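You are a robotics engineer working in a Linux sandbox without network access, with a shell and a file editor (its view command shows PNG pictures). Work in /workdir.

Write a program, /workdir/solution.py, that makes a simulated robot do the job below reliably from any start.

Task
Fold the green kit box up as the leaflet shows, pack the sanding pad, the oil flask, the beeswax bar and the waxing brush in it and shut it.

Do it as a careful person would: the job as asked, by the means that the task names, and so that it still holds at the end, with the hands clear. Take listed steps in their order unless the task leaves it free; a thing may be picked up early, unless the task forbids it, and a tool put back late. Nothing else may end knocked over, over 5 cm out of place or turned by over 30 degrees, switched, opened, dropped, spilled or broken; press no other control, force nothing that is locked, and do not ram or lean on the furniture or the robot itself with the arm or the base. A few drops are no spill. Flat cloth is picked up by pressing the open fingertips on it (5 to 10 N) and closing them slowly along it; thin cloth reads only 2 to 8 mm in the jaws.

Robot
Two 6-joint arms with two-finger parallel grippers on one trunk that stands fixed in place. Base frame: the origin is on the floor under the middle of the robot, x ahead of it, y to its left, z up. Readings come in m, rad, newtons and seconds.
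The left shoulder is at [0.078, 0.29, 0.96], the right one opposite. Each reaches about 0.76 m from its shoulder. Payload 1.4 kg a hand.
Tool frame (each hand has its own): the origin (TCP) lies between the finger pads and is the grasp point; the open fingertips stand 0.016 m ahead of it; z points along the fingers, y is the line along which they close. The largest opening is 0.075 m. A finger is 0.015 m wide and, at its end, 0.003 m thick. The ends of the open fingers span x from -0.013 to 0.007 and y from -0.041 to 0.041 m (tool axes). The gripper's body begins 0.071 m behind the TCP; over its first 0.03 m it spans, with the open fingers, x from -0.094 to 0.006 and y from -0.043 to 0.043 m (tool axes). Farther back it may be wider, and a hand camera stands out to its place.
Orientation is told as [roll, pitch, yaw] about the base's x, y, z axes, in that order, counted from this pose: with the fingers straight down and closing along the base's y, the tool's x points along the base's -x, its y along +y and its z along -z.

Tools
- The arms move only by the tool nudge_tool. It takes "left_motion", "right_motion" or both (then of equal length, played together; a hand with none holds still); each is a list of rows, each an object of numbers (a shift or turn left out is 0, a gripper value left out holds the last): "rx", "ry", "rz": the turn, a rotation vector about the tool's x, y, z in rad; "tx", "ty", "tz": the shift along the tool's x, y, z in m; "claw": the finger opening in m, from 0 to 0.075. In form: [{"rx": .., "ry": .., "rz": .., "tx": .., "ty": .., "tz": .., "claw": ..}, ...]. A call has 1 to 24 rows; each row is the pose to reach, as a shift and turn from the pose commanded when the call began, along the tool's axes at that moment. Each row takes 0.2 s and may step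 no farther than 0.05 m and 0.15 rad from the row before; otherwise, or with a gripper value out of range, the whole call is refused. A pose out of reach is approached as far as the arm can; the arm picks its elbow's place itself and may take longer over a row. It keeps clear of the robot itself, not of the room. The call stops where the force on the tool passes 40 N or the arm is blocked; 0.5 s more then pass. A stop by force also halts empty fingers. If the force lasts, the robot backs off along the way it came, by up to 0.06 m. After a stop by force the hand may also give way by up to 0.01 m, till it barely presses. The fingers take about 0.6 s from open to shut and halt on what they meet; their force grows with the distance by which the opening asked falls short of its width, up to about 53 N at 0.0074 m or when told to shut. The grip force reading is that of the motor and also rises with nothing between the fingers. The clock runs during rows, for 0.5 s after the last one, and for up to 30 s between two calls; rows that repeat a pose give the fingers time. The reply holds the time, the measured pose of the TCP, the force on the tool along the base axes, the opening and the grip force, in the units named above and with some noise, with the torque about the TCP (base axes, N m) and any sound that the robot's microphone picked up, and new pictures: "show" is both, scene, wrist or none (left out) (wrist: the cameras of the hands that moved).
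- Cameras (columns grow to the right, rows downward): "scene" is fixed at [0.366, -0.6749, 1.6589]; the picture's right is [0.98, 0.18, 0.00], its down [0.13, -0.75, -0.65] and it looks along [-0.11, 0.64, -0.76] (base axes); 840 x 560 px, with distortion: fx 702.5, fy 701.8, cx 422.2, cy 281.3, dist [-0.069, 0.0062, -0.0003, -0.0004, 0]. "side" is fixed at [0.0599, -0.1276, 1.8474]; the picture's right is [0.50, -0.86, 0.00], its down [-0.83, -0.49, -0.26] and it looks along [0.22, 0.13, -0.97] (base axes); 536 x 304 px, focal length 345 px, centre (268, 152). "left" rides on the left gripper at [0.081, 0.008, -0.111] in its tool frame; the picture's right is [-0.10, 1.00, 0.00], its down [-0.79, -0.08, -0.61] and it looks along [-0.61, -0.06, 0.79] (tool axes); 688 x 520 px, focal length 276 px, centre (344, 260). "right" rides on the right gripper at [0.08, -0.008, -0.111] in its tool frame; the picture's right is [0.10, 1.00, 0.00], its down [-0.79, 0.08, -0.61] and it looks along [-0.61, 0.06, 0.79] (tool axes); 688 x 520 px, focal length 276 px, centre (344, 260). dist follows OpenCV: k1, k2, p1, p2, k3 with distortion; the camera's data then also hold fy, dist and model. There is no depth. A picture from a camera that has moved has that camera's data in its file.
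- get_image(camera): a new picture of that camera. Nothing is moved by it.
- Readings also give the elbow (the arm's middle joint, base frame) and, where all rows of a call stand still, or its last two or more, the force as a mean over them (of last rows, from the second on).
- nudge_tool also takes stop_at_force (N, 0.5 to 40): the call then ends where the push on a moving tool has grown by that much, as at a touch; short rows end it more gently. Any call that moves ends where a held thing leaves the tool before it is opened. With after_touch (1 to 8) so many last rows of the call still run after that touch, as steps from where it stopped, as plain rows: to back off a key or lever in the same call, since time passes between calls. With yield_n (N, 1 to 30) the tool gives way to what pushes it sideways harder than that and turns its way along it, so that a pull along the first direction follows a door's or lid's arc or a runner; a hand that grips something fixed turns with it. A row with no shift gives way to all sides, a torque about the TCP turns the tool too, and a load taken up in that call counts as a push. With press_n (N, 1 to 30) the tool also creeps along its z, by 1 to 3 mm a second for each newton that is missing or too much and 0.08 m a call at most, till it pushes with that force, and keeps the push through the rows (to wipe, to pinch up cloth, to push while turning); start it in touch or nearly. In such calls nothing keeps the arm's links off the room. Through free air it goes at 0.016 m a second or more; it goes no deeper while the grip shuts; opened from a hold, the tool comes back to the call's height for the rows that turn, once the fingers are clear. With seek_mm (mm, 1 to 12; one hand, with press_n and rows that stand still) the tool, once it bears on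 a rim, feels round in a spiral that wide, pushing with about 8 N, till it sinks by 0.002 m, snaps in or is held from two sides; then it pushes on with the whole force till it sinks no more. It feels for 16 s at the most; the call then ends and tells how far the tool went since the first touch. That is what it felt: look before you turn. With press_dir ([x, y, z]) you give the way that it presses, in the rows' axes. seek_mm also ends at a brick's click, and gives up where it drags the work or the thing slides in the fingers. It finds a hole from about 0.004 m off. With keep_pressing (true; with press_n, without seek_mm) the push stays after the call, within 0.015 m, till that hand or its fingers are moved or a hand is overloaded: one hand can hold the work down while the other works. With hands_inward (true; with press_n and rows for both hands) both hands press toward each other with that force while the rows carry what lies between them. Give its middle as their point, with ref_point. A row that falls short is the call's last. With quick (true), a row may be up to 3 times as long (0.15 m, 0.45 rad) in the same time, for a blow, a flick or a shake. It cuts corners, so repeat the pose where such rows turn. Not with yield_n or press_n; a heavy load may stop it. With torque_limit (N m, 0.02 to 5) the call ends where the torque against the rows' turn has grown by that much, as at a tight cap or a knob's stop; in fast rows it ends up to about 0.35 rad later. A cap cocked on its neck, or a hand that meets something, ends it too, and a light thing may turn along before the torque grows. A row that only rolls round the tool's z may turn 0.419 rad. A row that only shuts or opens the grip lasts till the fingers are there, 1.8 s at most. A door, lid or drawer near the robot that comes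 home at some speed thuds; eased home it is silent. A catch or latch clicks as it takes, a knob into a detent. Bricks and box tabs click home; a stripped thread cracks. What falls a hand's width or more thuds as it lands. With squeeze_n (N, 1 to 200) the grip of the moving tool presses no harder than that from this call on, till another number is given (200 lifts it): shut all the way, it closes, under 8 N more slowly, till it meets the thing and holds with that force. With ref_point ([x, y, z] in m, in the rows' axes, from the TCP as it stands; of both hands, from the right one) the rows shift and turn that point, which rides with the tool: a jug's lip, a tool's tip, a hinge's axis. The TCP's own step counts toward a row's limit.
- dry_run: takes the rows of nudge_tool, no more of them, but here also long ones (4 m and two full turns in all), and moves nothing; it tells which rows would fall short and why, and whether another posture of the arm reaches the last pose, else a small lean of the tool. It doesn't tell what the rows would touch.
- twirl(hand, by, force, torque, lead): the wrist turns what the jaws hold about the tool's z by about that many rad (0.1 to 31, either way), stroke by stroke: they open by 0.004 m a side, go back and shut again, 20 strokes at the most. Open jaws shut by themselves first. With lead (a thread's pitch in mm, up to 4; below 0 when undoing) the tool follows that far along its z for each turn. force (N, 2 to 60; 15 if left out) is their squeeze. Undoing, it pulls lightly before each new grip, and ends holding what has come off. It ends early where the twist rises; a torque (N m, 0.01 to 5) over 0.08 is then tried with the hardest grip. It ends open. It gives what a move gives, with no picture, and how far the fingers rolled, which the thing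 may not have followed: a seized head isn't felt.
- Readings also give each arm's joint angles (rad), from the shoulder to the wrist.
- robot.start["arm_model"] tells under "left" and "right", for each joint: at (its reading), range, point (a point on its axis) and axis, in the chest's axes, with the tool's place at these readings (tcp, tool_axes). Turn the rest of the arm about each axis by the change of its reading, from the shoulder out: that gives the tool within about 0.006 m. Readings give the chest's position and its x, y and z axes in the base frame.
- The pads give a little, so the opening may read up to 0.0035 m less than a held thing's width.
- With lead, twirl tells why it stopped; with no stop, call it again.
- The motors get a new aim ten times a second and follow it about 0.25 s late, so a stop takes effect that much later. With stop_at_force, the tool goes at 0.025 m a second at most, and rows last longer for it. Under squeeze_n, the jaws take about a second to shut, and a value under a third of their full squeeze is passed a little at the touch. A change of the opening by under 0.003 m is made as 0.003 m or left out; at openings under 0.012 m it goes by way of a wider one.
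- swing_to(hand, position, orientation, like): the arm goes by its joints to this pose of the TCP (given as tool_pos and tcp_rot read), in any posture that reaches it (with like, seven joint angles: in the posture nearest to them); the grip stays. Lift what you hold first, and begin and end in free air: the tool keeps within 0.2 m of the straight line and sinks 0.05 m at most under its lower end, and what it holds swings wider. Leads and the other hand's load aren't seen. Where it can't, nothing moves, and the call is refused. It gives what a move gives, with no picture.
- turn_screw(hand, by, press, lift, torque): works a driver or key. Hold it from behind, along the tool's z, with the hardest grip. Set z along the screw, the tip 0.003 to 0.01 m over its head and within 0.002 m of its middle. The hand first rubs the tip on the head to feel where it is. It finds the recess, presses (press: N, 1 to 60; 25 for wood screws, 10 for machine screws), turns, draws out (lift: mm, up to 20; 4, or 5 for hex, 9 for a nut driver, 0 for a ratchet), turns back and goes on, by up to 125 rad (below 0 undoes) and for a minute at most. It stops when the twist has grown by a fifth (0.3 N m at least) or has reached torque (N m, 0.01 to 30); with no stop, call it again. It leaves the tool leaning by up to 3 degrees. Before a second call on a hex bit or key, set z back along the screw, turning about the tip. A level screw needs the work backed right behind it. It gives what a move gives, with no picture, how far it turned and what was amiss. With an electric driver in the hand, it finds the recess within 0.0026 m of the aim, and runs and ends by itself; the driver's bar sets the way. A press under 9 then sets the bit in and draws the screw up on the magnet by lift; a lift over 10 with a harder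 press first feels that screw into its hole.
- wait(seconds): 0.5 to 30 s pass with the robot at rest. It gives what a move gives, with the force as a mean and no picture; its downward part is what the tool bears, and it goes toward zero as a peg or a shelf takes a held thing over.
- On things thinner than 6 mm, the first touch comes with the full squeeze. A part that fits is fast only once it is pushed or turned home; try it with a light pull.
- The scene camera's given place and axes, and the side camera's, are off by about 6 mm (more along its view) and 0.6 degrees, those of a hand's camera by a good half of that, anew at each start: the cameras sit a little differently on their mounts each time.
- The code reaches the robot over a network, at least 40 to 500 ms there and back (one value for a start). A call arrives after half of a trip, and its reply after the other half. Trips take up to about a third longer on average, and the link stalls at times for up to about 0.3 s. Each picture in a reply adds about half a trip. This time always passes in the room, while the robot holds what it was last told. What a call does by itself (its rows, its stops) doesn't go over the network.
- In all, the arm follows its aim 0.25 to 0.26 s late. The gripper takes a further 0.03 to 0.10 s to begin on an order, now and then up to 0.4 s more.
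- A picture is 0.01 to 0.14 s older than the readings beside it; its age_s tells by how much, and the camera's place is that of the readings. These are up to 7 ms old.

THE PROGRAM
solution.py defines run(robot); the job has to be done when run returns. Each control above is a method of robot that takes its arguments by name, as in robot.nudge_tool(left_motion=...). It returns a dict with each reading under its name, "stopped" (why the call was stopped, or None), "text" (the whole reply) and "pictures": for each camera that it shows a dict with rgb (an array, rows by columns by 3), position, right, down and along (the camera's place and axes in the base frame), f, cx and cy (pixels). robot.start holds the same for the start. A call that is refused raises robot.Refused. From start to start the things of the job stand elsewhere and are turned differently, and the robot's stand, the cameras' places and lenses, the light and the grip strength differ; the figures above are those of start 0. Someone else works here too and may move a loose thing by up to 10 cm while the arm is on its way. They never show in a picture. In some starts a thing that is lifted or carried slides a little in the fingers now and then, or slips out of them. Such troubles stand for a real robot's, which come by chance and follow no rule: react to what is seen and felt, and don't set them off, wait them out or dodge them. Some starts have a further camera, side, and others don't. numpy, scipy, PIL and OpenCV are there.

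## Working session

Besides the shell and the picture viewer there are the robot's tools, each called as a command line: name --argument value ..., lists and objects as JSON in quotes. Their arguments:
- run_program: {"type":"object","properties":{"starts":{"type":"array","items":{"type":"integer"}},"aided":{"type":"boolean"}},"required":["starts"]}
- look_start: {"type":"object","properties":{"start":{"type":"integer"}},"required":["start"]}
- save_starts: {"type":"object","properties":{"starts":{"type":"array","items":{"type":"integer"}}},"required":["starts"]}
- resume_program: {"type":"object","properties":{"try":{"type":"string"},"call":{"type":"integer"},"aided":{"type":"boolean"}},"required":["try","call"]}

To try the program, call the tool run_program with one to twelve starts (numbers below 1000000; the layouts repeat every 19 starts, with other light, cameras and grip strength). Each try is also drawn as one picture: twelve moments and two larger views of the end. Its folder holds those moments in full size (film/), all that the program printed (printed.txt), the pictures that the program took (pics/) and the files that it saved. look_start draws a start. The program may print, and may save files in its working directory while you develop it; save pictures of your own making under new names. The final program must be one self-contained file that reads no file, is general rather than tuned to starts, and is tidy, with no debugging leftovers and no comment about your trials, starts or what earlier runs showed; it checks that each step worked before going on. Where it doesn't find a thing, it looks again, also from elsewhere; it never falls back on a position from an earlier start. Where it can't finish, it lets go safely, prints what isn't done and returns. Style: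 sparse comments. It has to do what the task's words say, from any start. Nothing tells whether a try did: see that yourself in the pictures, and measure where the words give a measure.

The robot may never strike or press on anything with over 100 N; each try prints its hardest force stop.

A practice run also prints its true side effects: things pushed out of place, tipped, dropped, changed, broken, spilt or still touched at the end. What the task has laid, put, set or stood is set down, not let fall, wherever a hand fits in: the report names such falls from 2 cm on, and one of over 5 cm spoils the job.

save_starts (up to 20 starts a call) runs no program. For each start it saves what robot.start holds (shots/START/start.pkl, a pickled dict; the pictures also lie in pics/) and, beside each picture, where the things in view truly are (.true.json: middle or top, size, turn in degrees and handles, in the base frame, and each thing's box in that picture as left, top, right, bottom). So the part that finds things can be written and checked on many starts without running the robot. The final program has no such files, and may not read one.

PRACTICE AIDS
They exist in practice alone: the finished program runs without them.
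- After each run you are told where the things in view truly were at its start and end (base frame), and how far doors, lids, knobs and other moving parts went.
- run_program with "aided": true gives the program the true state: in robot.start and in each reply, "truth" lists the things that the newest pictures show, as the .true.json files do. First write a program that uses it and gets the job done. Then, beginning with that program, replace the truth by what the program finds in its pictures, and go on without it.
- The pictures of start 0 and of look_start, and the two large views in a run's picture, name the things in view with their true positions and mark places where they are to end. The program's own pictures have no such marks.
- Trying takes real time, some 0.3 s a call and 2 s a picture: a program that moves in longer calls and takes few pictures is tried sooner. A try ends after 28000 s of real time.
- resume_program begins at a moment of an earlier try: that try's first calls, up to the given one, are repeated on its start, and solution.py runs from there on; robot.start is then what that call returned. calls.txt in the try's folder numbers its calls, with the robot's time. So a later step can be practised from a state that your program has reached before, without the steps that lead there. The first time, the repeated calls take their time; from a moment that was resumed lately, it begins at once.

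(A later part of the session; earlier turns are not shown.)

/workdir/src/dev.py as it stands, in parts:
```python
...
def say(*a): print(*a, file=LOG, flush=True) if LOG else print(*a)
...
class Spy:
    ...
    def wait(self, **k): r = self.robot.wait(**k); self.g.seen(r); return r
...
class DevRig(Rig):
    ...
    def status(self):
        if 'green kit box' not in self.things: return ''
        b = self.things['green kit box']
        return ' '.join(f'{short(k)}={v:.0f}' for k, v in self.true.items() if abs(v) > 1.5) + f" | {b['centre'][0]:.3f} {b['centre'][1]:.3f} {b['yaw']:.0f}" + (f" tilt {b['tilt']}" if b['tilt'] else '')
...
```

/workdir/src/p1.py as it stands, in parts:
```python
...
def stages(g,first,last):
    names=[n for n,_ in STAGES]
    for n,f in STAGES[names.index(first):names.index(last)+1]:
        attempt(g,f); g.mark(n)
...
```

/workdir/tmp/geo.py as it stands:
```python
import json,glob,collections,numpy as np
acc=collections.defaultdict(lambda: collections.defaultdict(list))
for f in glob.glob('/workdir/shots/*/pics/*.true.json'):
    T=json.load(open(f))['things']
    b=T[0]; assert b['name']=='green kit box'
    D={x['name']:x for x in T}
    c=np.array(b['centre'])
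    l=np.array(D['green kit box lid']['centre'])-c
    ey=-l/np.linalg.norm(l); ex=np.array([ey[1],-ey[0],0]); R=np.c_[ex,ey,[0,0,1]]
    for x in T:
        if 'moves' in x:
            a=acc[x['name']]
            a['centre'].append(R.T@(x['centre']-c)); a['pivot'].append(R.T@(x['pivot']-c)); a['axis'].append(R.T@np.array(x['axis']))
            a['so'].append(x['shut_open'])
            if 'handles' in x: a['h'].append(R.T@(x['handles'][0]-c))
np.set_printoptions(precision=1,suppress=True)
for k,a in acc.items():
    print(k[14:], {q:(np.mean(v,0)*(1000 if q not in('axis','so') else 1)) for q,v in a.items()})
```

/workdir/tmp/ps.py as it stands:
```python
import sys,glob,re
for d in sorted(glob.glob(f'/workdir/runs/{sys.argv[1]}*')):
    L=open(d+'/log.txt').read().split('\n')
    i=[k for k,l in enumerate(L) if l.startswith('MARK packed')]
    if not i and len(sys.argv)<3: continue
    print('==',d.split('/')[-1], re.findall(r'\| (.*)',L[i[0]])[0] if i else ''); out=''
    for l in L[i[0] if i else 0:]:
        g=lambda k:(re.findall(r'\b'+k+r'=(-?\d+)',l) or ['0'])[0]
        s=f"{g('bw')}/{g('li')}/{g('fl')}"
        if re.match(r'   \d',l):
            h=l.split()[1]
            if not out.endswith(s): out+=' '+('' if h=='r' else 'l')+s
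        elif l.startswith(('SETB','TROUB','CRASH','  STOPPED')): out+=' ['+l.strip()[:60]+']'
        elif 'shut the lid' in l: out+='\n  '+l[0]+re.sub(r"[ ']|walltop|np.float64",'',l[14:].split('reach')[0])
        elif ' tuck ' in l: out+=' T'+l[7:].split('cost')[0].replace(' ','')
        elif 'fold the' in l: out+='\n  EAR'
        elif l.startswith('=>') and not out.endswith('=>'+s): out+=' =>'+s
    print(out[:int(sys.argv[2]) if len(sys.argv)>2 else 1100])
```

```bash
cd /workdir && cat src/job.py && cat tmp/b4.py && cat src/p1.py src/p2.py && cat src/geo.py
```

```text
# ---------------------------------------------------------------- the job
ON_BASE = [('base', spot) for spot in ((0, -0.03), (0, 0.03), (0, -0.05), (0, 0.05), (0, 0), (0.04, 0), (-0.04, 0))]
ON_LID = [('lid', spot) for spot in ((0.02, 0), (0, 0), (0.02, 0.03), (0.02, -0.03), (0.05, 0), (-0.015, 0))]
ON_FLAT = [('lid', (0.09, 0)), ('lid', (0.04, 0))] + ON_BASE
SHUT_TRIES = 9
WING_PLACES = (0, 0.015, -0.015)
FLAP_PLACES = (0, 0.025, -0.025, 0.048, -0.048)


def any_angle(name, top=130, least=-12):
    return [{name: angle} for angle in range(least, top, 3)]


def total(rig, names):
    return sum(rig.box.angles[name] for name in names)


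def persist(rig, what, done, action, check, tries=6):
    """Repeats an action till the check shows that it has worked."""
    for rig.tries in range(tries):
        if done():
            return
        try:
            action()
        except Setback as why:
            say('SETBACK', why)
            rig.clear()
        check()
    if not done():
        raise Trouble(f'could not {what}')


def lift_panel(rig, name, places, holds):
    persist(rig, 'lift the ' + name, lambda: rig.box.angles[name] > (14 if rig.tries < 2 else 9), lambda: peel(rig, [name], places, holds),
            lambda: inspect(rig, [any_angle(name, 60)]), 8)


def fold_panel(rig, name, top, enough, places, holds):
    def action():
        if rig.box.angles[name] < 9:
            peel(rig, [name], places, holds)
        else:
            fold_over(rig, name, top + 3 * rig.tries, places, holds)

    def check():
        inspect(rig, [any_angle(name)] + [any_angle(ear, 12, -39) for ear in ears_of(name)])
    lift_panel(rig, name, places, holds)
    persist(rig, 'fold the ' + name, lambda: rig.box.angles[name] > enough - 2 * max(0, rig.tries - 1), action, check)


def far_first(rig, part):
    return sorted((f'left {part}', f'right {part}'), key=lambda name: -rig.box.frames[name][0, 3])


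def get_ready(rig):
    pictures = [rig.sight.prepare(name, data) for name, data in rig.robot.start['pictures'].items()]
    if find_box(rig, pictures) < 0.6:
        seek_box(rig)
    rig.leaflet = find_leaflet(rig, pictures)
    for hand in HANDS:
        rig.travel(hand, home_pose(hand))
    rig.look('scene', 'side')
    for hand in HANDS:
        calibrate(rig, hand)
        if hand == 'right':
            find_items(rig, ITEMS)
        rig.travel(hand, home_pose(hand))
    ys = np.r_[rim(rig.box)[:, 1], [F[1, 3] for F in rig.items.values()]]
    rig.span = ys.min(), ys.max()


def lift_inner_wall(rig):
    persist(rig, 'lift the inner wall', lambda: total(rig, FRONT) > (13 if rig.tries < 2 else 9), lambda: peel(rig, FRONT[1:], [0, 0.012, -0.012], ON_BASE),
            lambda: inspect(rig, [[{'wall top': angle / 3, 'inner wall': angle * 2 / 3} for angle in range(-6, 70, 3)]]), 8)


def fold_side(rig, name):
    fold_panel(rig, name, 153, 80, (0, 0.03, -0.03, 0.055, -0.055), ON_BASE)


def fold_sides(rig):
    names = far_first(rig, 'side')[::1 if rig.box.pose[0, 3] < 0.42 else -1]
    for name in names:
        fold_side(rig, name)
        square_up(rig)
    for name in names:
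        fold_side(rig, name)


def fold_ears(rig, end):
    for name in far_first(rig, end + ' ear')[::-1]:
        persist(rig, 'fold the ' + name, lambda: rig.box.angles[name] > 76, lambda: fold_ear(rig, name, ON_FLAT), lambda: inspect(rig, [any_angle(name, least=-39)]), 4)


def fold_front(rig):
    shapes = [dict(zip(FRONT, angles)) for angles in product(range(0, 91, 10), (8, 25, 45), range(15, 100, 12))] + [{name: LOCKED[name] for name in FRONT}]

    def check():
        if rig.clicks < 2:
            inspect(rig, [shapes] + [any_angle(name, 140, 45) for name in ('left front ear', 'right front ear', *SIDES)])
    lift_inner_wall(rig)
    persist(rig, 'fold the front wall', lambda: total(rig, FRONT) > 262, lambda: roll_front(rig, ON_BASE), check, 5)


def fold_back(rig):
    def check():
        inspect(rig, [any_angle('back wall', 60), any_angle('flap', 60)])
    for name in far_first(rig, 'wing'):
        lift_panel(rig, name, WING_PLACES, ON_BASE)
    lift_panel(rig, 'flap', FLAP_PLACES, ON_BASE)
    persist(rig, 'raise the back wall', lambda: rig.box.angles['back wall'] > 9, lambda: raise_back(rig, ON_BASE), check)
    persist(rig, 'lay the lid back', lambda: rig.box.angles['back wall'] < 21.5 + 2 * rig.tries, lambda: lay_back(rig, ON_BASE), check)


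def fold_lid(rig):
    for name in far_first(rig, 'wing'):
        fold_panel(rig, name, 168, 84, WING_PLACES, ON_LID)
    rig.mark('wings')
    fold_panel(rig, 'flap', 100, 42, FLAP_PLACES, ON_LID)
    let_go(rig)
    for hand in HANDS:
        rig.travel(hand, home_pose(hand))
    inspect(rig, [any_angle('back wall', 60)])


def free_back_wall(rig, least):
    """Back ears that have been brushed outward would jam the back wall."""
    for name in ('left back ear', 'right back ear'):
        def check():
            inspect(rig, [any_angle(name, 110, 50)])
        check()
        with suppress(Trouble):
            persist(rig, 'turn the ' + name + ' in', lambda: rig.box.angles[name] > (79 if rig.tries else least), lambda: fold_ear(rig, name, (), 102), check, 3)


def shut_box(rig):
    def action():
        tries = rig.tries
        if total(rig, ('back wall', 'lid')) > 158 and tries % 4:
            return press_lid(rig)
        square_up(rig)
        if rig.box.angles['back wall'] < 35:
            free_back_wall(rig, 90 if tries else 83)
        rig.tries = tries
        shut_lid(rig)
    rig.items = {}
    persist(rig, 'shut the lid', lambda: total(rig, ('back wall', 'lid')) > 178, action, lambda: see_lid(rig), SHUT_TRIES)


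def place_tray(rig):
    make_room(rig)
    square_up(rig)


JOB = (('finding the things', get_ready), ('lifting the inner wall', lift_inner_wall), ('the sides', fold_sides), ('the front ears', partial(fold_ears, end='front')),
       ('the front wall', fold_front), ('laying the box straight', place_tray), ('the back ears', partial(fold_ears, end='back')), ('the back wall', fold_back),
       ('the wings and the flap', fold_lid), ('packing', pack), ('shutting the lid', shut_box))


def attempt(rig, stage, tries=3):
    for left in reversed(range(tries)):
        try:
            return stage(rig)
        except Setback as why:
            say('SETBACK in stage', why)
            if not left:
                raise
            rig.clear()


def run(robot):
    rig = Rig(robot)
    for done, (_, stage) in enumerate(JOB):
        try:
            attempt(rig, stage)
        except Exception as why:
            print(f'Stopped: {why}. Not done: ' + ', '.join(what for what, _ in JOB[done:]) + '.')
            return rig.clear()
exec(open('/workdir/tmp/rl.py').read())
def see_lid(g): g.clear(); g.look(); g.peek(); say('=>',g.status()); g.hist.append('/'.join(f"{g.true[k]:.0f}" for k in ('back wall','lid','flap')))
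SHUT_TRIES=4
def shutter(n,seed,bw=17,li=0,fl=52,ears=84,err=0.003):
    c=restore(DevRig.__new__(DevRig),open(f'/workdir/tmp/cov_{n}_folded.pkl','rb').read()); R=np.random.default_rng(seed)
    r=sim.Sim(n,seed=seed); P=c.box.pose; a=np.arctan2(P[1,0],P[0,0])
    r.d.qpos[:7]=np.r_[P[:2,3],.7415,np.cos(a/2),0,0,np.sin(a/2)]
    for k,b in zip(ITEMS,BERTHS): i=r.m.jnt_qposadr[r.m.body(k).jntadr[0]]; r.d.qpos[i:i+7]=np.r_[apply(P,(*b,0.0135)),np.cos(a/2),0,0,np.sin(a/2)]
    for k,v in {**LOCKED,'wall top':89,'inner wall':91,'left back ear':ears,'right back ear':ears,'left lid wing':R.uniform(85,93),'right lid wing':R.uniform(85,93),'lid flap':fl,'back wall':bw+3,'lid':li}.items():
        i=r.names.index(k); r.most[i]=rad(min(160,most(v)))*(v>0); r.m.qpos_spring[r.ih[i]]=r.d.qpos[r.ih[i]]=rad(v)
    r.latched=True
    for k in FRONT: r.m.jnt_range[r.m.joint(k).id]=rad([88.5,91.5])
    r.preset({})
    g=DevRig(r); g.verbose=False; g.peek(); g.leaflet=c.leaflet; g.span=c.span; g.hist=[]
    for h in HANDS: g.travel(h,home_pose(h))
    g.arms['right'].x[13:16]+=R.normal(0,err,3)
    g.verbose=True; g.status=lambda s=g.status: re.sub(r'(fw|wt|iw|[lr]s|[lr]fe|[lr]w)=\S+ ','',s())
    try: shut_box(g)
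    except Trouble as e: g.hist.append(str(e))
    L=open(LOG.name).read()
    return f"{P[:2,3].round(3).tolist()}->{g.true_pose()[:2,3].round(3).tolist()} {bw}/{li}: "+' '.join(g.hist)+f" maxflap {deg(r.most[r.names.index('lid flap')]):.0f} setb {re.findall('SETBACK (.{25})',L)} cost {re.findall(r'(shut|tuck|hold).*cost ([0-9]+)',L)[:3]}".replace("', '",' ').replace("'",'')
if __name__=='__main__':
    batch([('sh',shutter,int(n.split(':')[0]),int(n.split(':')[0])+100*i,eval('dict('+(n.split(':')+[''])[1]+')')) for i,n in enumerate(sys.argv[1:])])


STAGES=list(zip('cal peeled sides frontears tray square2 backears back folded packed shut'.split(),[lambda g: g.blind or get_ready(g)]+[f for _,f in JOB[1:]]))
def stages(g,first,last):
    names=[n for n,_ in STAGES]
    for n,f in STAGES[names.index(first):names.index(last)+1]:
        attempt(g,f); g.mark(n)
def play(g): stages(g,'cal','shut')
def play(g): stages(g,'cal','shut')


# ---------------------------------------------------------------- shapes of the hands
OPEN = 0.075
# a finger from its tip back, in mm: z, the x of its sloping back, its thickness; its front is at x = 7
PROFILE = np.array([(16, -3, 1.5), (-13, -25, 6), (-36, -48, 14), (-55, -92, 21), (-71, -92, 21)])


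def finger_at(z):
    return [np.interp(-z, -PROFILE[:, 0], PROFILE[:, i]) for i in (1, 2)]


def finger_spheres():
    out = []
    for z in (15, 9, 2, -6, -15, -25, -37, -50, -64):
        back, thick = finger_at(z)
        out += [(x, thick / 2, z, thick / 2) for x in np.linspace(back + thick / 4, 7 - thick / 2, int((7 - back) / max(thick, 9)) + 2)]
    return np.array(out) / 1000


def finger_edges():
    out = []
    for z in np.arange(16, -56, -1.5):
        back, thick = finger_at(z)
        out += [(x, y, z) for x in (7, back) for y in (0, thick)]
    return np.array(out) / 1000


FINGER, EDGES = finger_spheres(), finger_edges()
BODY = np.array([(x, y, -86, 19) for x in (-80, -56, -32, -8) for y in (-29, 0, 29)] + [(-44, 0, z, 32) for z in (-115, -140, -165, -190)]
                + [(x, 0, -123, 9) for x in (0, 15, 30, 45, 60)] + [(86, 0, -120, 24)]) / 1000
# how far each sphere of an arm lies behind the fingertips
SETBACK = np.r_[np.tile(TIP_Z - FINGER[:, 2], 2), TIP_Z - BODY[:, 2], np.full(14, 0.3)]


def arm_spheres(hand, T, width, q):
    own = np.vstack([(FINGER + [0, width / 2, 0, 0]) * [1, s, 1, 1] for s in (1, -1)] + [BODY])
    _, pts, axes = chain(hand, q)
    links = [np.r_[pts[4] + 0.06 * s * axes[4], 0.04] for s in (1, -1)] + [np.r_[pts[3], 0.05]]
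    links += [np.r_[a + (b - a) * t, 0.045] for a, b, n in ((pts[3], pts[2], 6), (pts[2], pts[1], 5)) for t in np.arange(1, n + 1) / n]
    return np.vstack([np.c_[apply(T, own[:, :3]), own[:, 3]], links])


def gaps_between(A, B):
    return (cdist(A[:, :3], B[:, :3]) - B[:, 3]).min(1) - A[:, 3]


def gaps_to_block(spheres, F, low, high):
    p = (spheres[:, :3] - F[:3, 3]) @ F[:3, :3]
    beyond = np.maximum(low - p, p - high)
    return np.linalg.norm(np.maximum(beyond, 0), axis=1) + np.minimum(beyond.max(1), 0) - spheres[:, 3]


def turn(axis, degrees):
    return expm(np.asarray(axis, float) * rad(degrees))


def shifted(T, by):
    return frame(T[:3, :3], T[:3, 3] + by)
```

```bash
cd /workdir && cat tmp/rl.py && sed -n 1,175p src/fold.py
```

```text
exec(open('/workdir/tmp/batch.py').read())
def most(k): return (0.89*k+14.4)/0.54
def setup(seed,sides=(82,90),spread=.3,zerr=0.0015):
    n=(12,9,14,5)[seed%4]
    R=np.random.default_rng(seed); s=R.uniform(1-spread,1+spread,3); sd=R.uniform(*sides,2)
    r=sim.Sim(n,seed=seed,strength=dict(zip(FRONT,s)))
    r.d.qpos[:7]=np.r_[R.uniform(.385,.405),R.uniform(.12,.15),.7415,1,0,0,0]
    for k in ITEMS: r.d.qpos[r.m.jnt_qposadr[r.m.body(k).jntadr[0]]+1]-=0.1
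    w=np.clip(0.45+1.2*(s[2]-s[1]),0.1,0.8)
    r.preset({'left side':most(sd[0]),'right side':most(sd[1]),'left front ear':155,'right front ear':155,'wall top':46*w,'inner wall':46*(1-w)}); g=DevRig(r); g.peek(); g.leaflet=frame(turn(EY,33),(sim.EDGE[n]+0.37,0.05,TABLE))
    for h in HANDS: g.travel(h,home_pose(h))
    g.arms['left'].x[15]+=R.normal(0,zerr)
    return r,g,f'{s.round(2).tolist()} {sd.round().tolist()}'
def contacts(r,only=('finger',)):
    import mujoco
    B=inv(r.pose('base')); out={}
    for i,c in enumerate(r.d.contact):
        a,b=r.m.geom(c.geom1).name,r.m.geom(c.geom2).name
        if 'table' in (a,b) or 'right f' in a+b and 'finger' in a+b and 'base' in a+b: continue
        f=np.zeros(6); mujoco.mj_contactForce(r.m,r.d,i,f)
        if f[0]>0.3: out.setdefault((a,b),[]).append((f[0],apply(B,c.pos)*1000))
    return '; '.join(f"{short(a) if 'finger' not in a else a[0]+a.split('finger')[1]}-{short(b) if 'finger' not in b else b[0]+b.split('finger')[1]} {sum(x[0] for x in v):.0f}N@{(sum(x[0]*x[1] for x in v)/sum(x[0] for x in v)).round().astype(int).tolist()}" for (a,b),v in out.items())


# ---------------------------------------------------------------- folding
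CREASE = 1.2  # N m that a metre of crease resists with


def ears_of(name):
    return [ear for ear in NAMES if PANELS[ear].parent == name and ear.endswith('ear')]


def resistance(name, angle, rest):
    """The moment of a crease that is bent on from where it rests. A side's ears come down on the flat walls and must bend too."""
    return CREASE * PANELS[name].width * (np.clip((angle - rest) / (12 + 0.9 * rest), 0, 1) + name.endswith('side') * np.interp(angle, (130, 145), (0, 1)))


def hand_axes(F, tilt, lean, roll):
    """Pointing at a panel that lies flat in F, tilted over its crease and leaning along it; at roll 0 the jaws close across it."""
    return F[:3, :3] @ turn(EY, -tilt) @ turn(EX, -lean) @ turn(EZ, roll) @ tool(-EZ, x=EY)


def finger_points(claw, side):
    sides = (1, -1) if side == 0 else (side,)
    return np.vstack([(EDGES + [0, claw / 2, 0]) * [1, s, 1] for s in sides])


def against(box, name, R, along, overlap, side=0, back=0.0, flank=True):
    """The pose in which a finger of the shut hand (side 0: both) touches a panel's outer face, its tip that far from the free edge,
    and the place on the panel where it touches. With flank, a panel that has not come upright yet is met by the finger's flank on its edge.
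    """
    F, panel = box.frames[name], PANELS[name]
    out, normal = F[:3, 0], F[:3, 2]
    edge = apply(F, (panel.length, along, -CARD / 2))
    if flank and normal[2] > 0:
        tip, away = edge - EZ * min(overlap, edge[2] - TABLE - 0.001), np.cross(F[:3, 1], EZ)
    else:
        tip, away = edge - overlap * out, -normal
    T = at_point(R, tip, (0.002, 0, TIP_Z))
    p = (apply(T, finger_points(0, side)) - edge) @ F[:3, :3]
    depth = p[:, 2] / -(away @ normal)
    reach = p[:, 0] + depth * (away @ out)
    on = (reach < 0.001) & (p[:, 1] + along > panel.low[1]) & (p[:, 1] + along < panel.high[1])
    first = np.argmax(np.where(on, depth, -1 - reach))
    return shifted(T, away * (back + depth[first])), (panel.length + reach[first], along + p[first, 1])


def pushing(box, name, T, load):
    """A step that pushes a panel on; while that lies low, also toward its crease so that its edge stays on the finger."""
    F = box.frames[name]
    return Step(T, 0.0, -F[:3, 0] * np.interp(F[2, 2], (0.3, 0.8), (0.5, 6.0)) * (load > 0), box=box, normal=F[:3, 2], load=load)


def hold_steps(box, option, force=16.0):
    name, spot, heading, lean, roll = option
    R = turn(EZ, heading) @ turn(EY, lean) @ turn(EZ, roll) @ DOWN
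    own = (0.007 if R[2, 0] < 0 else -0.003, 0, TIP_Z)
    return [Step(at_point(R, apply(box.frames[name], (*spot, 0)) + EZ * CARD / 2, own), 0.0, -force * EZ, own)]


def hold_options(hand, box, holds):
    options = []
    for rank, (name, spot) in enumerate(holds):
        way = BASES[hand] - apply(box.frames[name], (*spot, 0))
        home = deg(np.arctan2(way[1], way[0]))
        options += [(0.4 * rank + (swing / 60) ** 2 + ((lean - 38) / 16) ** 2 + (roll % 180 != 0) * 0.3, (name, spot, round(home + swing), lean, roll))
                    for swing, lean, roll in product(range(-80, 81, 20), (15, 28, 38, 46), range(0, 360, 45))]
    return options


def approach(rig, hand, pose_of, claw):
    """Travels to a pose close to the work, looks from there, and makes up for what that shows."""
    rig.travel(hand, pose_of(), claw)
    for shift, cameras in ((0.002, [hand]), (0.001, ['scene', 'side']), (0.008, ['scene', 'side', hand])):
        rig.sight.loosen(shift)
        if rig.look(*cameras):
            return rig.follow(hand, [Step(pose_of())], limit=3)
    raise Setback('the box is not where it was')


def take_hold(rig, hand, hold):
    def step(tipped=False):
        rig.sight.tipped = tipped
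        return hold_steps(rig.box, hold)[0]

    approach(rig, hand, lambda: shifted(step().T, 0.012 * EZ), 0.0)
    above, last = step().T, step(hold[0] == 'lid')
    down = [Step(T) for T in line(shifted(above, 0.006 * EZ), last.T, 0.007)]
    rig.ease(hand, down + [Step(last.T, 0.0, last.push * part, last.point) for part in (0.2, 0.5, 0.8, 1, 1)])
    rig.holder, rig.holding, rig.held = hand, last, hold[:2]


def let_go(rig):
    hand, step, tipped = rig.holder, rig.holding, rig.sight.tipped
    rig.holder, rig.sight.tipped = None, False
    if hand:
        rig.send({hand: [Step(step.T, 0.0, step.push * part, step.point) for part in (0.6, 0.3, 0)]})
        rig.withdraw(hand, 0.03 + 0.025 * tipped)


def swept_card(boxes):
    """Points on the edges of the panels that move from box to box, as spheres that may be passed more closely than an arm."""
    pts = [np.zeros((0, 3))]
    for a, b in zip(boxes, boxes[1:]):
        change = {name: b.angles[name] - angle for name, angle in a.angles.items()}
        moving = [any(abs(change[link]) > 3 for link in lineage(name)) for name in NAMES]
        for t in np.linspace(0, 1, int(sum(map(abs, change.values())) / 8) + 2):
            frames = list(a.folded({name: a.angles[name] + t * by for name, by in change.items()}).frames.values())
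            pts += [apply(frames[i], EDGE_AT[EDGE_PANEL == i][::2]) for i in np.flatnonzero(moving)]
    pts = np.vstack(pts)
    return np.c_[pts, np.full(len(pts), -0.005)]


def alone(rig, what, options, steps_of):
    """Chooses which hand does a job and how, and parks the other one."""
    plans = {hand: rig.choose(hand, options, steps_of, rig.swept(other(hand), [Step(home_pose(other(hand)))])) for hand in HANDS}
    hand = rig.worker = min(HANDS, key=lambda hand: plans[hand][1])
    if plans[hand][0] is None:
        raise Setback(f'no way to {what}')
    rig.planned(hand, what, plans[hand][0], plans[hand][1], steps_of)
    rig.park(other(hand))
    return hand, plans[hand][0]


def assign(rig, what, options, steps_of, holds=()):
    """Chooses which hand does a job and how, and has the other one hold the box down at one of these places. Each new try varies the choice."""
    options = [(dislike + rig.tries * rig.dice.random(), option) for dislike, option in options]
    if not holds:
        return alone(rig, what, options, steps_of)
    rig.sight.tipped = holds[0][0] == 'lid'
    box, plans = rig.box, []
    if rig.holder and rig.held in holds:
        hand = other(rig.holder)
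        option, cost = rig.choose(hand, options, steps_of, rig.spheres(rig.holder))
        if option is not None and gaps_between(rig.spheres(rig.holder)[0], swept_card([step.box for step in steps_of(option)])).min() > 0.012:
            plans.append((cost - 3, hand, option, None))
    for hand in HANDS:
        option, cost = rig.choose(hand, options, steps_of, None, min([HOPELESS] + [plan[0] for plan in plans]))
        if option is None:
            continue
        helper, card = other(hand), swept_card([step.box for step in steps_of(option)])
        real, told = rig.swept(hand, steps_of(option))
        hold, _ = rig.choose(helper, hold_options(helper, box, holds), lambda o: hold_steps(box, o), (np.vstack([real, card]), told), 400)
        if hold is None:
            continue
        steps = hold_steps(box, hold)
        option, cost = rig.choose(hand, options, steps_of, rig.swept(helper, steps))
        if option is not None:
            plans.append((cost + rig.cost(helper, steps, (card, told[-1:])) + 0.4 * holds.index(hold[:2]), hand, option, hold))
    if not plans:
        raise Trouble(f'no way to {what}')
    cost, hand, option, hold = min(plans, key=lambda plan: plan[0])
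    if hold:
        rig.sight.tipped = bool(rig.holder) and rig.held[0] == 'lid'
        let_go(rig)
        if gaps_between(rig.spheres(hand)[0], rig.swept(other(hand), hold_steps(box, hold))[0]).min() < 0.08:
            rig.travel(hand, home_pose(hand))
        take_hold(rig, other(hand), hold)
    rig.worker = hand
    rig.planned(hand, what, (option, hold), cost, lambda _: steps_of(option))
    return hand, option


def peel(rig, names, places, holds):
    """Lifts a low panel's edge: one fingertip rests on the card inside the crease, the other pinches the edge up."""
    length = sum(PANELS[name].length for name in names)
    rest = sum(rig.box.angles[name] for name in names)

    def grip(option, angle, inside=min(0.016, 0.069 - length), pin=None):
        along, lean, roll, _ = option
        H = rig.box.crease(names[0])
        span = np.array([inside + length * np.cos(rad(angle)) + 0.005 * (angle == 0), length * np.sin(rad(angle))])
        R = hand_axes(H, deg(np.arctan2(span[1], span[0])) - 3, lean, roll)
        width = min(OPEN, np.linalg.norm(span))
        own = np.array([0.007 if R[2, 0] < -0.02 else -0.003, np.sign(-R[:, 1] @ H[:3, 0]) * width / 2, TIP_Z])
        pin = apply(H, (-inside, along, CARD / 2)) if pin is None else pin
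        point = own * [1, np.interp(angle, (0, 6), (0.3, 1)), 1] + R[2] * span[1]
```

```bash
cd /workdir && cat src/arm.py | sed -n 1,140p
```

```text
# ---------------------------------------------------------------- true arm pose from the readings
FRICTION = np.array([4.5, 12.0, 10.0, 7.5, 7.5, 7.0]) / 1000
STIFFNESS = np.array([75.0, 75.0, 80.0, 14.0, 12.0, 10.0])
BACKLASH = np.array([3.4, 0.7, 0.3, 0.3, 0.8, 0.7]) / 1000
# joint offsets, sag per N m, base turn and shift, camera turn and shift
PRIOR_MEAN = np.r_[np.zeros(6), 0.001, 0.001, 0.01, 0.01, np.zeros(12)]
PRIOR_SD = np.r_[[0.015] * 3, [0.045] * 3, 0.001, 0.0015, 0.005, 0.008, [0.006] * 3, [0.003] * 3, [0.005] * 3, [0.003] * 3]
TIP_Z = 0.016


def gravity_torques(hand, q):
    T, pts, axes = chain(hand, q)
    mass = np.array([1.47, 0.98, 0.47, 0.4, 0.9])
    at = np.array([(pts[1] + pts[2]) / 2, (pts[2] + pts[3]) / 2, pts[3], pts[4], apply(T, [-0.044, 0, -0.11])])
    out = []
    for j in range(1, 5):
        lever = mass[j - 1:] @ (at[j - 1:] - pts[j])
        out.append(9.81 * (lever[0] * axes[j][1] - lever[1] * axes[j][0]))
    return np.array(out)


class Arm:
    def __init__(self, hand, start):
        self.hand = hand
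        self.x = PRIOR_MEAN.copy()
        self.mount = inv(read_pose(start, hand)) @ cam_pose(start['pictures'][hand])
        self.resync(start)
        self.read(start)

    def resync(self, reply):
        self.cmd = read_pose(reply, self.hand)
        self.aim = self.spring = ik(self.hand, self.cmd)[0]
        self.way, self.bias, self.fade, self.strain = np.zeros((4, 6))

    def read(self, reply):
        self.q = ik(self.hand, read_pose(reply, self.hand))[0]
        self.lag = np.tanh((ik(self.hand, self.cmd)[0] - self.q) / 0.004)
        self.width = reply[self.hand + '_width']
        self.grip = reply[self.hand + '_grip_force']
        self.force = np.array(reply.get(self.hand + '_mean force', reply[self.hand + '_wrist_force']))

    def true_pose(self, q, lag, x=None, load=None):
        x = self.x if x is None else x
        load = gravity_torques(self.hand, q) if load is None else load
        return frame(expm(x[10:13]), x[13:16]) @ fk(self.hand, q + x[:6] + np.r_[0, x[6:10] * load, 0] - BACKLASH * lag)

    def camera_mount(self, x=None):
        x = self.x if x is None else x
        return self.mount @ frame(expm(x[16:19]), x[19:22])

    @property
    def pose(self):
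        return self.true_pose(self.q, self.lag)

    @property
    def goal(self):
        return self.true_pose(self.aim, np.zeros(6))

    def joints_for(self, T):
        x = self.x
        q, short = ik(self.hand, inv(frame(expm(x[10:13]), x[13:16])) @ T)
        return q - x[:6] - np.r_[0, x[6:10] * gravity_torques(self.hand, q), 0], short

    def reaches(self, T):
        q, short = self.joints_for(T)
        return short < 0.02 and (q > Q_LOW - 0.15).all() and (q < Q_HIGH + 0.15).all()

    def command(self, step):
        """The pose to command so that the soft joints come to the step's pose, or push from there with its force."""
        q = self.joints_for(step.T)[0]
        self.bias = np.where(np.abs(self.bias) > np.abs(self.fade), self.bias - self.fade, 0)
        offsets = self.bias + self.yielding(q, step.push, step.point)
        offsets = offsets / max(1.0, self.overload(q, offsets))
        spring, self.strain = q + offsets, offsets * STIFFNESS
        self.way = np.clip(self.way + (spring - self.spring) / 0.004, -1, 1)
        self.aim, self.spring = q, spring
        return fk(self.hand, np.clip(spring + (FRICTION + BACKLASH) * self.way, Q_LOW, Q_HIGH))

    def overload(self, q, offsets):
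        """Above 1, the arm would lag its aim so far that it counts as blocked."""
        lag = jacobian(self.hand, q) @ offsets
        return max(np.abs(offsets).max() / 0.166, np.linalg.norm(lag[:3]) / 0.112, np.linalg.norm(lag[3:]) / 0.31)

    def yielding(self, q, force, point):
        return self.levers(q, point) @ force / STIFFNESS

    def levers(self, q, point=(0, 0, TIP_Z)):
        T, pts, axes = chain(self.hand, q)
        return np.cross(axes, apply(T, point) - pts)

    def load(self, offsets):
        """The force at the fingertips that goes with these deflections of the joints."""
        return np.linalg.lstsq(self.levers(self.q) / (FRICTION * STIFFNESS)[:, None], offsets / FRICTION, rcond=None)[0]

    def make_up(self, gain, limit):
        """Aims farther by what the joints fall short; False once that takes the limit's force."""
        self.bias = self.bias + gain * (self.aim - self.q + BACKLASH * self.lag)
        share = np.linalg.norm(self.load(self.bias)) / limit
        self.bias /= max(1.0, share)
        return share < 1

    def rows(self, targets):
        out = []
        for T, claw in targets:
            D = inv(self.cmd) @ T
            out.append(dict(zip(('tx', 'ty', 'tz', 'rx', 'ry', 'rz'), map(float, np.r_[D[:3, 3], logm(D[:3, :3])]))))
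            if claw is not None:
                out[-1]['claw'] = float(np.clip(claw, 0, OPEN))
        self.cmd = targets[-1][0]
        return out


def between(A, B, t):
    return frame(A[:3, :3] @ expm(logm(A[:3, :3].T @ B[:3, :3]) * t), A[:3, 3] + (B[:3, 3] - A[:3, 3]) * t)


def line(A, B, step=0.03, turn=0.12):
    n = int(max(np.linalg.norm(B[:3, 3] - A[:3, 3]) / step, np.linalg.norm(logm(A[:3, :3].T @ B[:3, :3])) / turn)) + 1
    return [between(A, B, (i + 1) / n) for i in range(n)]


def tool(z, x=None, y=None):
    """Tool axes with z along z and with x or y as near as can be to the given way."""
    z = unit(z)
    x = np.cross(y, z) if x is None else np.asarray(x, float)
    x = unit(x - z * (x @ z))
    return np.c_[x, np.cross(z, x), z]


def at_point(R, point, own=(0, 0, TIP_Z)):
    """The tool pose with axes R that puts the hand's own point at the given point."""
    return frame(R, np.asarray(point, float) - R @ np.asarray(own, float))
```

```bash
cd /workdir && python3 tmp/ps.py 046 2>&1 | cut -c1-260; grep -n "'flap', 1[0-9][0-9]" old/*/job.py old/*/*.py 2>/dev/null | awk -F: '{print $1, $3}' | sort -u | cut -c1-150 | head -20; sed -n 1,200p src/dev.py | grep -n "def " 
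```

```text
== 046_start41 0.449 0.139 -180
 =>15/0/55 [SETBACK the left hand did not go where it was told] =>15/0/55
  r((0,50,-30,180,45,0),(walltop,(0.0035,0.07),162,28,270))cost7.5 T(0,35,0,270) 15/0/55 31/34/55 66/25/55 81/26/55 90/30/55 90/42/55 90/55/55 90/65/55 l90/66/66 l90/67/82 l86/75/86 l86/76/86 l86/76/85 l87/74/85 90/87/19 90/88/8 =>38/49/34 [SETBACK the left ha
  r((0,62,-30,180,45,0),(walltop,(0.0035,0),145,46,270))cost7.2 T(0,35,0,45) 38/49/34 58/50/34 59/50/34 64/50/34 68/52/34 73/54/34 78/55/34 85/55/34 85/71/34 87/89/27 88/91/7 88/91/-2 =>84/65/19
  r((0,40,-30,180,45,0),(walltop,(0.0035,0),125,46,270))cost7.5 T(0,35,-15,270) 80/57/20 84/67/20 85/70/20 l85/72/32 l85/72/37 l85/73/48 l85/73/64 l85/72/72 l85/72/88 l85/69/90 l85/71/78 l85/73/72 l86/76/65 89/90/9 89/90/3 =>84/64/24 [TROUBLE could not shut th
== 046_start42 0.436 0.217 -178
 =>15/0/54
  EAR 15/0/54 =>15/0/54
  r((-0.025,50,-30,180,45,20),(walltop,(0.0035,0.04),136,46,270))cost9.1 T(0,35,0,0) 4/-3/52 7/-3/52 [SETBACK the right hand did not go where it was told] =>7/-3/51
  r((-0.025,50,-30,180,45,20),(walltop,(0.0035,0.04),137,46,270))cost9.5 T(0,35,0,90) 7/-2/52 43/19/52 68/22/52 83/23/52 90/28/52 90/43/52 90/56/52 90/66/52 l90/66/54 l90/66/58 l90/66/69 l90/67/81 l90/68/90 l86/73/93 l86/75/94 l86/77/93 90/76/98 =>86/76/93 l88
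== 046_start44 0.438 0.192 180
 =>11/0/53
  EAR 11/0/53 12/0/53 =>12/0/53
  r((0,50,-30,180,45,20),(walltop,(0.0035,0),134,46,270))cost9.4 T(0,35,0,0) 12/0/53 52/8/53 75/11/53 90/13/53 90/31/53 90/45/53 90/56/53 90/64/53 l90/65/55 l90/66/63 l90/67/84 l90/67/96 l86/73/102 l86/75/108 l86/76/109 l86/79/104 90/76/98 =>86/79/94 l88/95/85
== 046_start46 0.374 0.315 177
 =>7/0/56 [TROUBLE no way to shut the lid]
== 046_start47 0.383 0.132 -180
 =>18/0/42
  r((-0.025,50,-15,180,45,0),(walltop,(0.0035,-0.04),104,38,270))cost7.5 T(0,35,0,0) 18/0/42 53/4/42 76/7/42 90/10/42 90/28/42 90/41/42 90/56/42 90/66/42 l90/66/44 l90/68/54 l90/68/88 l89/72/88 l86/75/100 l86/75/105 l86/78/106 l86/80/103 89/92/88 89/93/87 =>89
== 046_start49 0.416 0.208 180
 =>13/0/54
  EAR 13/0/54 =>13/0/54
  EAR 13/0/54 =>13/0/54
  r((0,50,-30,180,45,20),(walltop,(0.0035,0.07),157,28,270))cost9.7 T(0,35,0,0) 14/0/54 53/4/54 76/8/54 90/10/54 90/28/54 90/42/54 90/55/54 90/65/54 l90/67/67 l90/67/82 l90/68/96 l86/72/100 l86/74/104 l86/76/103 l86/79/99 90/75/98 =>86/78/94 l88/95/85 =>88/95/
== 046_start50 0.435 0.154 177
 =>11/4/56
  r((0,50,-30,180,45,0),(walltop,(0.0035,0.04),127,46,270))cost6.7 T(0,35,0,0) 11/4/56 20/45/56 22/77/56 39/75/56 [SETBACK the right hand did not go where it was told] =>16/34/55
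  r((-0.025,62,-15,180,45,20),(walltop,(0.0035,0.04),107,38,270))cost9.3 T(0,25,0,270) 16/34/55 25/38/55 27/46/55 40/48/55 48/48/55 59/49/55 70/51/55 81/51/55 85/72/56 87/87/44 [SETBACK the right hand did not go where it was told] =>51/52/44 [SETBACK the box i
  r((-0.025,50,-30,180,45,10),(walltop,(0.0035,0.04),131,46,270))cost9.5 T(0,35,0,0) 51/52/44 60/54/44 57/62/44 58/62/44 59/61/44 66/58/44 67/57/44 85/72/45 87/87/44 l87/88/36 91/86/34 =>52/54/52
  r((0,50,-30,0,45,20),(walltop,(0.0035,0),138,46,270))cost11.9 T(0,35,15,0) [SETBACK the box is not where it was] =>52/54/52
  r((-0.025,50,-30,0,38,20),(walltop,(0.0035,0),138,46,270))cost12.0 T(0,35,0,315) [SETBACK the box is not where it was] =>52/54/52 [TROUBLE could not shut the lid]
== 046_start51 0.426 0.190 -179
 =>14/2/57
  EAR 14/2/57 =>14/2/57 l14/3/57
  r((0,50,-30,180,45,20),(walltop,(0.0035,0.04),132,46,270))cost8.3 T(0,35,0,0) 14/3/57 51/10/57 72/13/57 90/13/57 90/30/57 90/44/57 90/62/57 90/85/40 l90/85/39 l90/86/38 l90/86/34 l90/86/31 90/76/44 =>52/52/46
  r((-0.025,50,-30,0,45,20),(walltop,(0.0035,0.07),-215,38,270))cost14.5 T(0,35,0,90) 52/52/46 [SETBACK the right hand did not go where it was told] =>51/52/46 l52/52/46
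  r((-0.025,50,-30,0,45,20),(walltop,(0.0035,0.07),-215,38,270))cost14.8 T(0,35,15,90) 51/52/46 62/53/46 61/60/46 63/59/46 70/56/46 77/56/46 81/57/46 86/73/46 87/87/44 l87/88/41 l87/88/34 90/86/37 =>52/54/49 [TROUBLE no way to shut the lid]
== 046_start52 0.394 0.134 -178
 =>17/0/51
  r((-0.025,50,-15,180,45,0),(walltop,(0.0035,0),124,38,270))cost7.3 T(0,35,0,0) 18/0/51 54/5/51 76/8/51 90/12/51 90/32/51 90/47/51 90/57/51 90/67/51 l90/68/62 l90/68/82 l90/71/89 l86/75/95 l86/76/100 l86/78/101 l87/81/97 88/95/85 =>88/95/85
== 046_start56 0.378 0.147 -179
 =>16/0/51
  r((-0.025,50,-15,180,45,0),(walltop,(0.0035,0),124,38,270))cost7.1 T(0,35,0,0) 16/0/51 51/8/51 73/11/51 90/11/51 90/31/51 90/46/51 90/58/51 90/68/51 l90/68/54 l90/69/65 l90/70/83 l90/70/97 l88/72/105 l88/73/109 l89/76/108 l87/81/98 90/92/88 =>89/93/87
old/ctx10/job.py     fold_panel(rig, 'flap', 100, 42, [0, 0.02, -0.02, 0.045, -0.045], ON_LID)
old/ctx12/job.py     fold_panel(rig, 'flap', 100, 42, [0, 0.02, -0.02, 0.045, -0.045], ON_LID)
old/ctx13/job.py     fold_panel(rig, 'flap', 100, 42, FLAP_PLACES, ON_LID)
old/ctx15/job.py     fold_panel(rig, 'flap', 100, 42, FLAP_PLACES, ON_LID)
old/ctx7/job.py     fold_panel(rig, 'flap', 100, 42, [0, 0.02, -0.02, 0.045, -0.045], ON_LID)
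old/ctx8/job.py     fold_panel(rig, 'flap', 100, 42, [0, 0.02, -0.02, 0.045, -0.045], ON_LID)
old/ctx9/job.py     fold_panel(rig, 'flap', 100, 42, [0, 0.02, -0.02, 0.045, -0.045], ON_LID)
5:def say(*a): print(*a, file=LOG, flush=True) if LOG else print(*a)
6:def short(n): return ''.join(w[0] for w in n.split()) if ' ' in n else n[:2]
9:    def __init__(self, robot, g): self.robot, self.g, self.start, self.Refused = robot, g, robot.start, robot.Refused; self.cmd = {h: g.arms[h].cmd for h in HANDS}
10:    def get_image(self, **k): r = self.robot.get_image(**k); self.g.seen(r); return r
11:    def wait(self, **k): r = self.robot.wait(**k); self.g.seen(r); return r
12:    def swing_to(self, **k):
15:    def nudge_tool(self, **k):
25:def dump(g):
30:def restore(g, data):
40:    def __init__(self, robot, state=None):
46:    def mark(self, name):
50:    def seen(self, r):
61:    def true_pose(self):
64:    def peek(self):
67:    def status(self):
71:    def belief(self):
74:    def trace(self, h, s):
79:    def held_state(self):
82:    def planned(self, hand, what, option, cost, steps_of):
88:    def pictures(self, *cams):
92:    def look(self, *cams):
97:    def errors(self):
101:    def checked(self, choices, margin, views):
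106:    def spotted(self, found, hand):
114:    def true_slip(self, name, F):
117:    def travel(self, h, T, claw=None):
120:    def snap(self, *cams): self.pictures(*cams)
121:def run(robot):
```

```bash
cd /workdir && cat tmp/batch.py; grep -n "def look" -A22 src/dev.py; grep -n "def trace" -A14 src/dev.py; cat res.sh mk.sh
```

```text
exec(open('/workdir/tmp/lab.py').read())
from multiprocessing import Pool
def job(a):
    global LOG,RNG
    np.set_printoptions(precision=1, suppress=True, linewidth=170)
    tag,f,n,seed,kw=a; LOG=open(f'/workdir/tmp/b_{tag}_{seed}.txt','w'); RNG=np.random.default_rng(seed); NOISE['shift']=0.0012
    try: out=f(n,seed,**kw)
    except Trouble as e: out='TROUBLE '+str(e)[:30]
    return f'{tag} n{n} s{seed} {out}'
def batch(jobs):
    with Pool(2,maxtasksperchild=1) as p:
        for l in p.imap(job,jobs): print(l,flush=True)
def st(g): g.seen(g.robot.robot.reply()); return g.status().split('|')[0]
92:    def look(self, *cams):
93-        tips = {h: apply(inv(self.box.pose), tip_of(self.arms[h].pose)) for h in cams if h in HANDS}
94-        f = max(self.sight.fit(picture) for picture in self.pictures(*cams))
95-        say(f'  {self.calls} look', *cams, f'{f:.2f}', *[(apply(inv(self.box.pose), tip_of(self.arms[h].pose)) - t) * 1000 for h, t in tips.items()], self.errors())
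96-        return f > 0.6
97-    def errors(self):
98-        if 'green kit box' not in self.things: return ''
99-        B = self.true_pose(); b = self.box
100-        return ('' if self.sight.tipped else f'pose {(b.pose[:2, 3] - B[:2, 3]) * 1000} {deg(wrap(self.sight.x[58] - np.arctan2(B[1, 0], B[0, 0]))):.1f} ') + ' '.join(f'{short(k)}:{b.angles[k]:.0f}/{v:.0f}' for k, v in self.true.items() if abs(v - b.angles[k]) > 3.5)
101-    def checked(self, choices, margin, views):
102-        b = self.box
103-        bad = [n for c in choices for n in c[0] if abs(sum(self.true[k] - b.angles[k] for k in c[0])) > 8]
104-        say('=>', self.calls, self.status(), f'|| m {margin:.0f} v{views}', self.errors(), 'BADEST' if bad else '')
105-        if bad and self.help: self.sight.expect({n: self.true[n] for n in bad}, 3)
106-    def spotted(self, found, hand):
107-        out = []
108-        for k, F in found.items():
109-            t = self.things.get(k)
110-            if t and 'green kit box' in self.things:
111-                D = inv(frame(turn(EZ, t['yaw']), t['centre'])) @ self.true_pose() @ inv(self.box.pose) @ F
112-                out.append(f"{k.split()[1]} {(D[:2, 3] * 1000).round()} {(deg(np.arctan2(D[1, 0], D[0, 0])) + 90) % (360 if 'flask' in k else 180) - 90:.0f}" + (f" tilt {t['tilt']}" if t.get('tilt') else ''))
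113-        say(f'  {self.calls} see', hand[0], *out)
114-    def true_slip(self, name, F):
74:    def trace(self, h, s):
75-        if self.verbose:
76-            a = self.arms[h]; B = self.box.pose[:3, :3]
77-            want = ' '.join(f'{short(k)}:{v:.0f}' for k, v in s.box.angles.items() if abs(v - self.box.angles[k]) > 2) if s.box else ''
78-            say(f'   {self.calls} {h[0]} {want} err', (apply(a.pose, s.point) - apply(s.T, s.point)) @ B * 1000, 'load', a.load(a.spring - a.q) @ B, f'w {a.width * 1000:.0f}/{-1 if s.claw is None else s.claw * 1000:.0f} g {a.grip:.0f}', self.status())
79-    def held_state(self):
80-        if self.holder:
81-            a = self.arms[self.holder]; say('   holder', self.holder, 'tip err', (apply(a.pose, self.holding.point) - apply(self.holding.T, self.holding.point)) * 1000, 'load', a.load(a.spring - a.q), 'F', a.force)
82-    def planned(self, hand, what, option, cost, steps_of):
83-        tight = {}; reach = 0; self.held_state()
84-        for s in steps_of(option):
85-            c, q = self.reach_cost(hand, s.T); reach = max(reach, c); self.room_cost(hand, s, q, self.spheres(other(hand)))
86-            for k, v in self.tight.items(): tight[k] = min(v, tight.get(k, 1))
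87-        say(f'{hand[0]} {what}', str(option).replace('np.float64', ''), f'cost {cost:.1f} reach {reach:.1f}', {k: round(v * 1000) for k, v in tight.items() if v < 0})
88-    def pictures(self, *cams):
#!/bin/bash
# res.sh RUN MARK files... : build with a saved state
f=$(ls /workdir/runs/$1*/ck_$2_*.txt); echo $f; shift 2
cd /workdir; ./mk.sh "$@"; echo "STATE = '$(cat $f)'" >> solution.py
#!/bin/bash
cd /workdir; for f in kin arm box geo eye items rig survey fold place $(ls src | grep -E '^(pack|shut|job)\.py' | sed 's/.py//' | awk '{a[$0]=1} END{split("pack shut job",o); for(i=1;i<4;i++) if(a[o[i]]) print o[i]}') dev "$@"; do cat src/$f.py; done > solution.py; python3 -m py_compile solution.py
```

```bash
cd /workdir && cat tmp/lab.py; sed -n 175,420p src/fold.py | grep -n "^def " ; sed -n '/^def fold_over/,/^def [a-z_]*(/p' src/fold.py; sed -n '/^def lay_back/,/^def [a-z_]*(/p' src/fold.py
```

```text
import sys,time,os; sys.path.insert(0,'/workdir'); os.chdir('/workdir/tmp')
import sim
for f in 'kin arm box geo eye items rig survey fold place pack shut job dev'.split():
    if os.path.exists(f'/workdir/src/{f}.py'): exec(compile(open(f'/workdir/src/{f}.py').read(), f, 'exec'))
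BACKLASH*=0; PRIOR_MEAN[6:10]=0; DevRig.blind=True
NOISE=dict(shift=0.0); RNG=np.random.default_rng(0)
def _look(g,*c):
    g.seen(g.robot.robot.reply()); B=g.true_pose(); g.sight.x[56:59]=B[0,3],B[1,3],np.arctan2(B[1,0],B[0,0])
    g.sight.x[56:58]+=RNG.normal(0,NOISE['shift'],2); return True
def inspect(g,choices,*a): g.seen(g.robot.robot.reply()); g.peek(); say('=>',g.calls,g.status())
DevRig.look=_look; DevRig.snap=lambda g,*c:None; DevRig.mark=lambda g,n:say('MARK',n,g.status())
def _swing(s,hand,**k): s.cmd[hand]=read_pose({hand+'_tool_pos':k['position'],hand+'_tcp_rot':k['orientation']},hand); s.aim[hand]=ik(hand,s.cmd[hand])[0]; s.run(0.5); return s.reply()
sim.Sim.swing_to=_swing
def begin(n, most={}, **P):
    r=sim.Sim(n, **P); r.preset(most); g=DevRig(r); g.peek(); g.leaflet=frame(turn(EY,33),(sim.EDGE[n]+0.37,0.05,TABLE))
    for h in HANDS: g.travel(h,home_pose(h))
    return r,g
def save(r,g,name): pickle.dump((r,dump(g)),open(f'st_{name}.pkl','wb'))
def load(name):
    r,d=pickle.load(open(f'st_{name}.pkl','rb')); r.touch={}; r.frames=[]; r.start=r.reply()
    return r,DevRig(r,base64.b64encode(zlib.compress(d)))
def touches(r):
    print(sorted({(a.split('_')[0] if 'finger' not in a or a.split('_')[1] in ('16',) else a, b) for a,b in r.touch if not a.endswith('_16')}))
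EARS={'left side':150,'right side':150,'left front ear':170,'right front ear':170}
31:def overhang(R, F):
38:def fold_over(rig, name, top, places, holds):
73:def fold_ear(rig, name, holds, top=163, loose=0.0048):
114:def astride(rig, option, height, claw, down=0.0):
123:def roll_front(rig, holds):
183:def seat_tabs(rig, hand, option):
208:def raise_back(rig, holds):
240:def lay_back(rig, holds):
def fold_over(rig, name, top, places, holds):
    """Pushes a raised panel over with the shut fingers, then lets it spring back to what it keeps."""
    panel = PANELS[name]
    rig.sight.tipped = holds[0][0] == 'lid'
    H, rest = rig.box.crease(name), rig.box.angles[name]
    deep = 0.3 * panel.length
    first = min(deep, panel.length * np.sin(rad(rest)) - 0.001)

    def push(option, angle, back=0.0):
        along, tilt, lean, roll = option
        now = rig.box.folded({name: angle})
        overlap = np.interp(angle, (55, 90), (first, deep))
        T, (out, _) = against(now, name, hand_axes(H, tilt, lean, roll), along, overlap, back=back)
        return pushing(now, name, T, (back <= 0) * resistance(name, angle + 1, rest) / max(out, panel.length - overlap))

    def press(angle, share=1.0):
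        step = push(option, angle)
        return Step(step.T, 0.0, share * step.load * step.normal, box=step.box)

    hang = {pose: overhang(hand_axes(H, *pose), H) for pose in product((-25, -15, -5, 5, 15, 25), (0, 15, -15, 30, -30, 42, -42), range(0, 360, 45))}
    options = [(i * 0.2 + (max(0, h + 5) / 12) ** 2 + (pose[0] / 30) ** 2 + (pose[1] / 30) ** 2 + (pose[2] % 90 != 0) * 0.3, (along, *pose))
               for i, along in enumerate(places) for pose, h in hang.items() if h < 45]
    hand, option = assign(rig, 'fold the ' + name, options, lambda o: [push(o, rest, 0.011), push(o, 80), push(o, top)], holds)
    approach(rig, hand, lambda: shifted(push(option, rest, 0.011).T, 0.008 * EZ), 0.0)
    rig.follow(hand, [Step(push(option, rest, back).T) for back in (0.01, 0.008, 0.003)], limit=3)
    angles, free = np.linspace(rest, top, int((top - rest) / 9) + 2), rig.arms[hand].bias
    rig.follow(hand, [push(option, angle) for angle in angles[angles < 85]], patience=3)
    rig.arms[hand].bias = free
    rig.follow(hand, [press(angle, 0.85) for angle in np.r_[angles[angles >= 85], top]], 8, patience=2)
    kept = kept_angle(min(top, 150) if ears_of(name) else top)
    rig.ease(hand, [press(angle, max(0, 0.6 - i / 10)) for i, angle in enumerate(np.linspace(top, kept - 10, 12))] + [push(option, kept - 10, 0.006)], rows=8)
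    rig.sight.expect({name: kept, **dict.fromkeys(ears_of(name), -10)}, 6)
    rig.withdraw(hand)


def fold_ear(rig, name, holds, top=163, loose=0.0048):
def lay_back(rig, holds):
    """Presses a lid that has stayed up down to the table, since from there it could tip the tray."""
    rest = rig.box.angles['back wall']

    def pressing(option, angle, down=0.0, lift=0.0):
        now = rig.box.folded({'back wall': angle})
        step = hold_steps(now, option, down)[0]
        return Step(shifted(step.T, lift * EZ), 0.0, step.push, step.point, now)

    options = [pair for hand in HANDS for pair in hold_options(hand, rig.box, [('lid', (0.03, 0))])]
    hand, option = assign(rig, 'lay the lid back', options, lambda o: [pressing(o, rest, 0, 0.012), pressing(o, 0, 6)], holds)
    approach(rig, hand, lambda: pressing(option, rest, 0, 0.015).T, 0.0)
    rig.send({hand: [pressing(option, angle, 3) for angle in np.linspace(rest, 0, 8)] + [pressing(option, 0, 8)]}, rest=1)
    rig.trace(hand, pressing(option, 0, 8))
    rig.ease(hand, [pressing(option, angle) for angle in np.linspace(0, 20, 5)])
    rig.sight.expect({'back wall': 18, 'lid': 0}, 4)
    rig.withdraw(hand)
```

```bash
cd /workdir && mkdir -p old/ctx16 && cp src/*.py old/ctx16/ && cat > src/p2.py <<'E'
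TUCKED = 125
def play(g):
    g.verbose = True
    stages(g,'shut','shut')
    g.robot.wait(seconds=10); say('END', g.status())
E
ls runs/046_start41/ck_* runs/046_start5[01]/ck_packed* runs/046_start4[26]/ck_packed*; ./res.sh 046_start41 packed p1 p2; sed -n 121,140p src/dev.py
```

```text
runs/046_start41/ck_back_520.txt
runs/046_start41/ck_backears_444.txt
runs/046_start41/ck_cal_34.txt
runs/046_start41/ck_folded_687.txt
runs/046_start41/ck_frontears_338.txt
runs/046_start41/ck_packed_799.txt
runs/046_start41/ck_peeled_64.txt
runs/046_start41/ck_rolled_381.txt
runs/046_start41/ck_sides_304.txt
runs/046_start41/ck_square2_409.txt
runs/046_start41/ck_tray_395.txt
runs/046_start41/ck_wings_602.txt
runs/046_start42/ck_packed_786.txt
runs/046_start46/ck_packed_788.txt
runs/046_start50/ck_packed_851.txt
runs/046_start51/ck_packed_785.txt
/workdir/runs/046_start41/ck_packed_799.txt
def run(robot):
    global LOG
    LOG = open('log.txt', 'w')
    g = DevRig(robot, STATE)
    try: play(g)
    except Trouble as e: say('TROUBLE', e); print('TROUBLE', e)
    except Exception:
        import traceback; say('CRASH', traceback.format_exc())
    finally:
        say('END', g.calls, g.time, g.status())
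        pickle.dump(g.log, open('log.pkl', 'wb')); pickle.dump((g.record, {h: a.__dict__ for h, a in g.arms.items()}), open('record.pkl', 'wb'))
STATE = None
```

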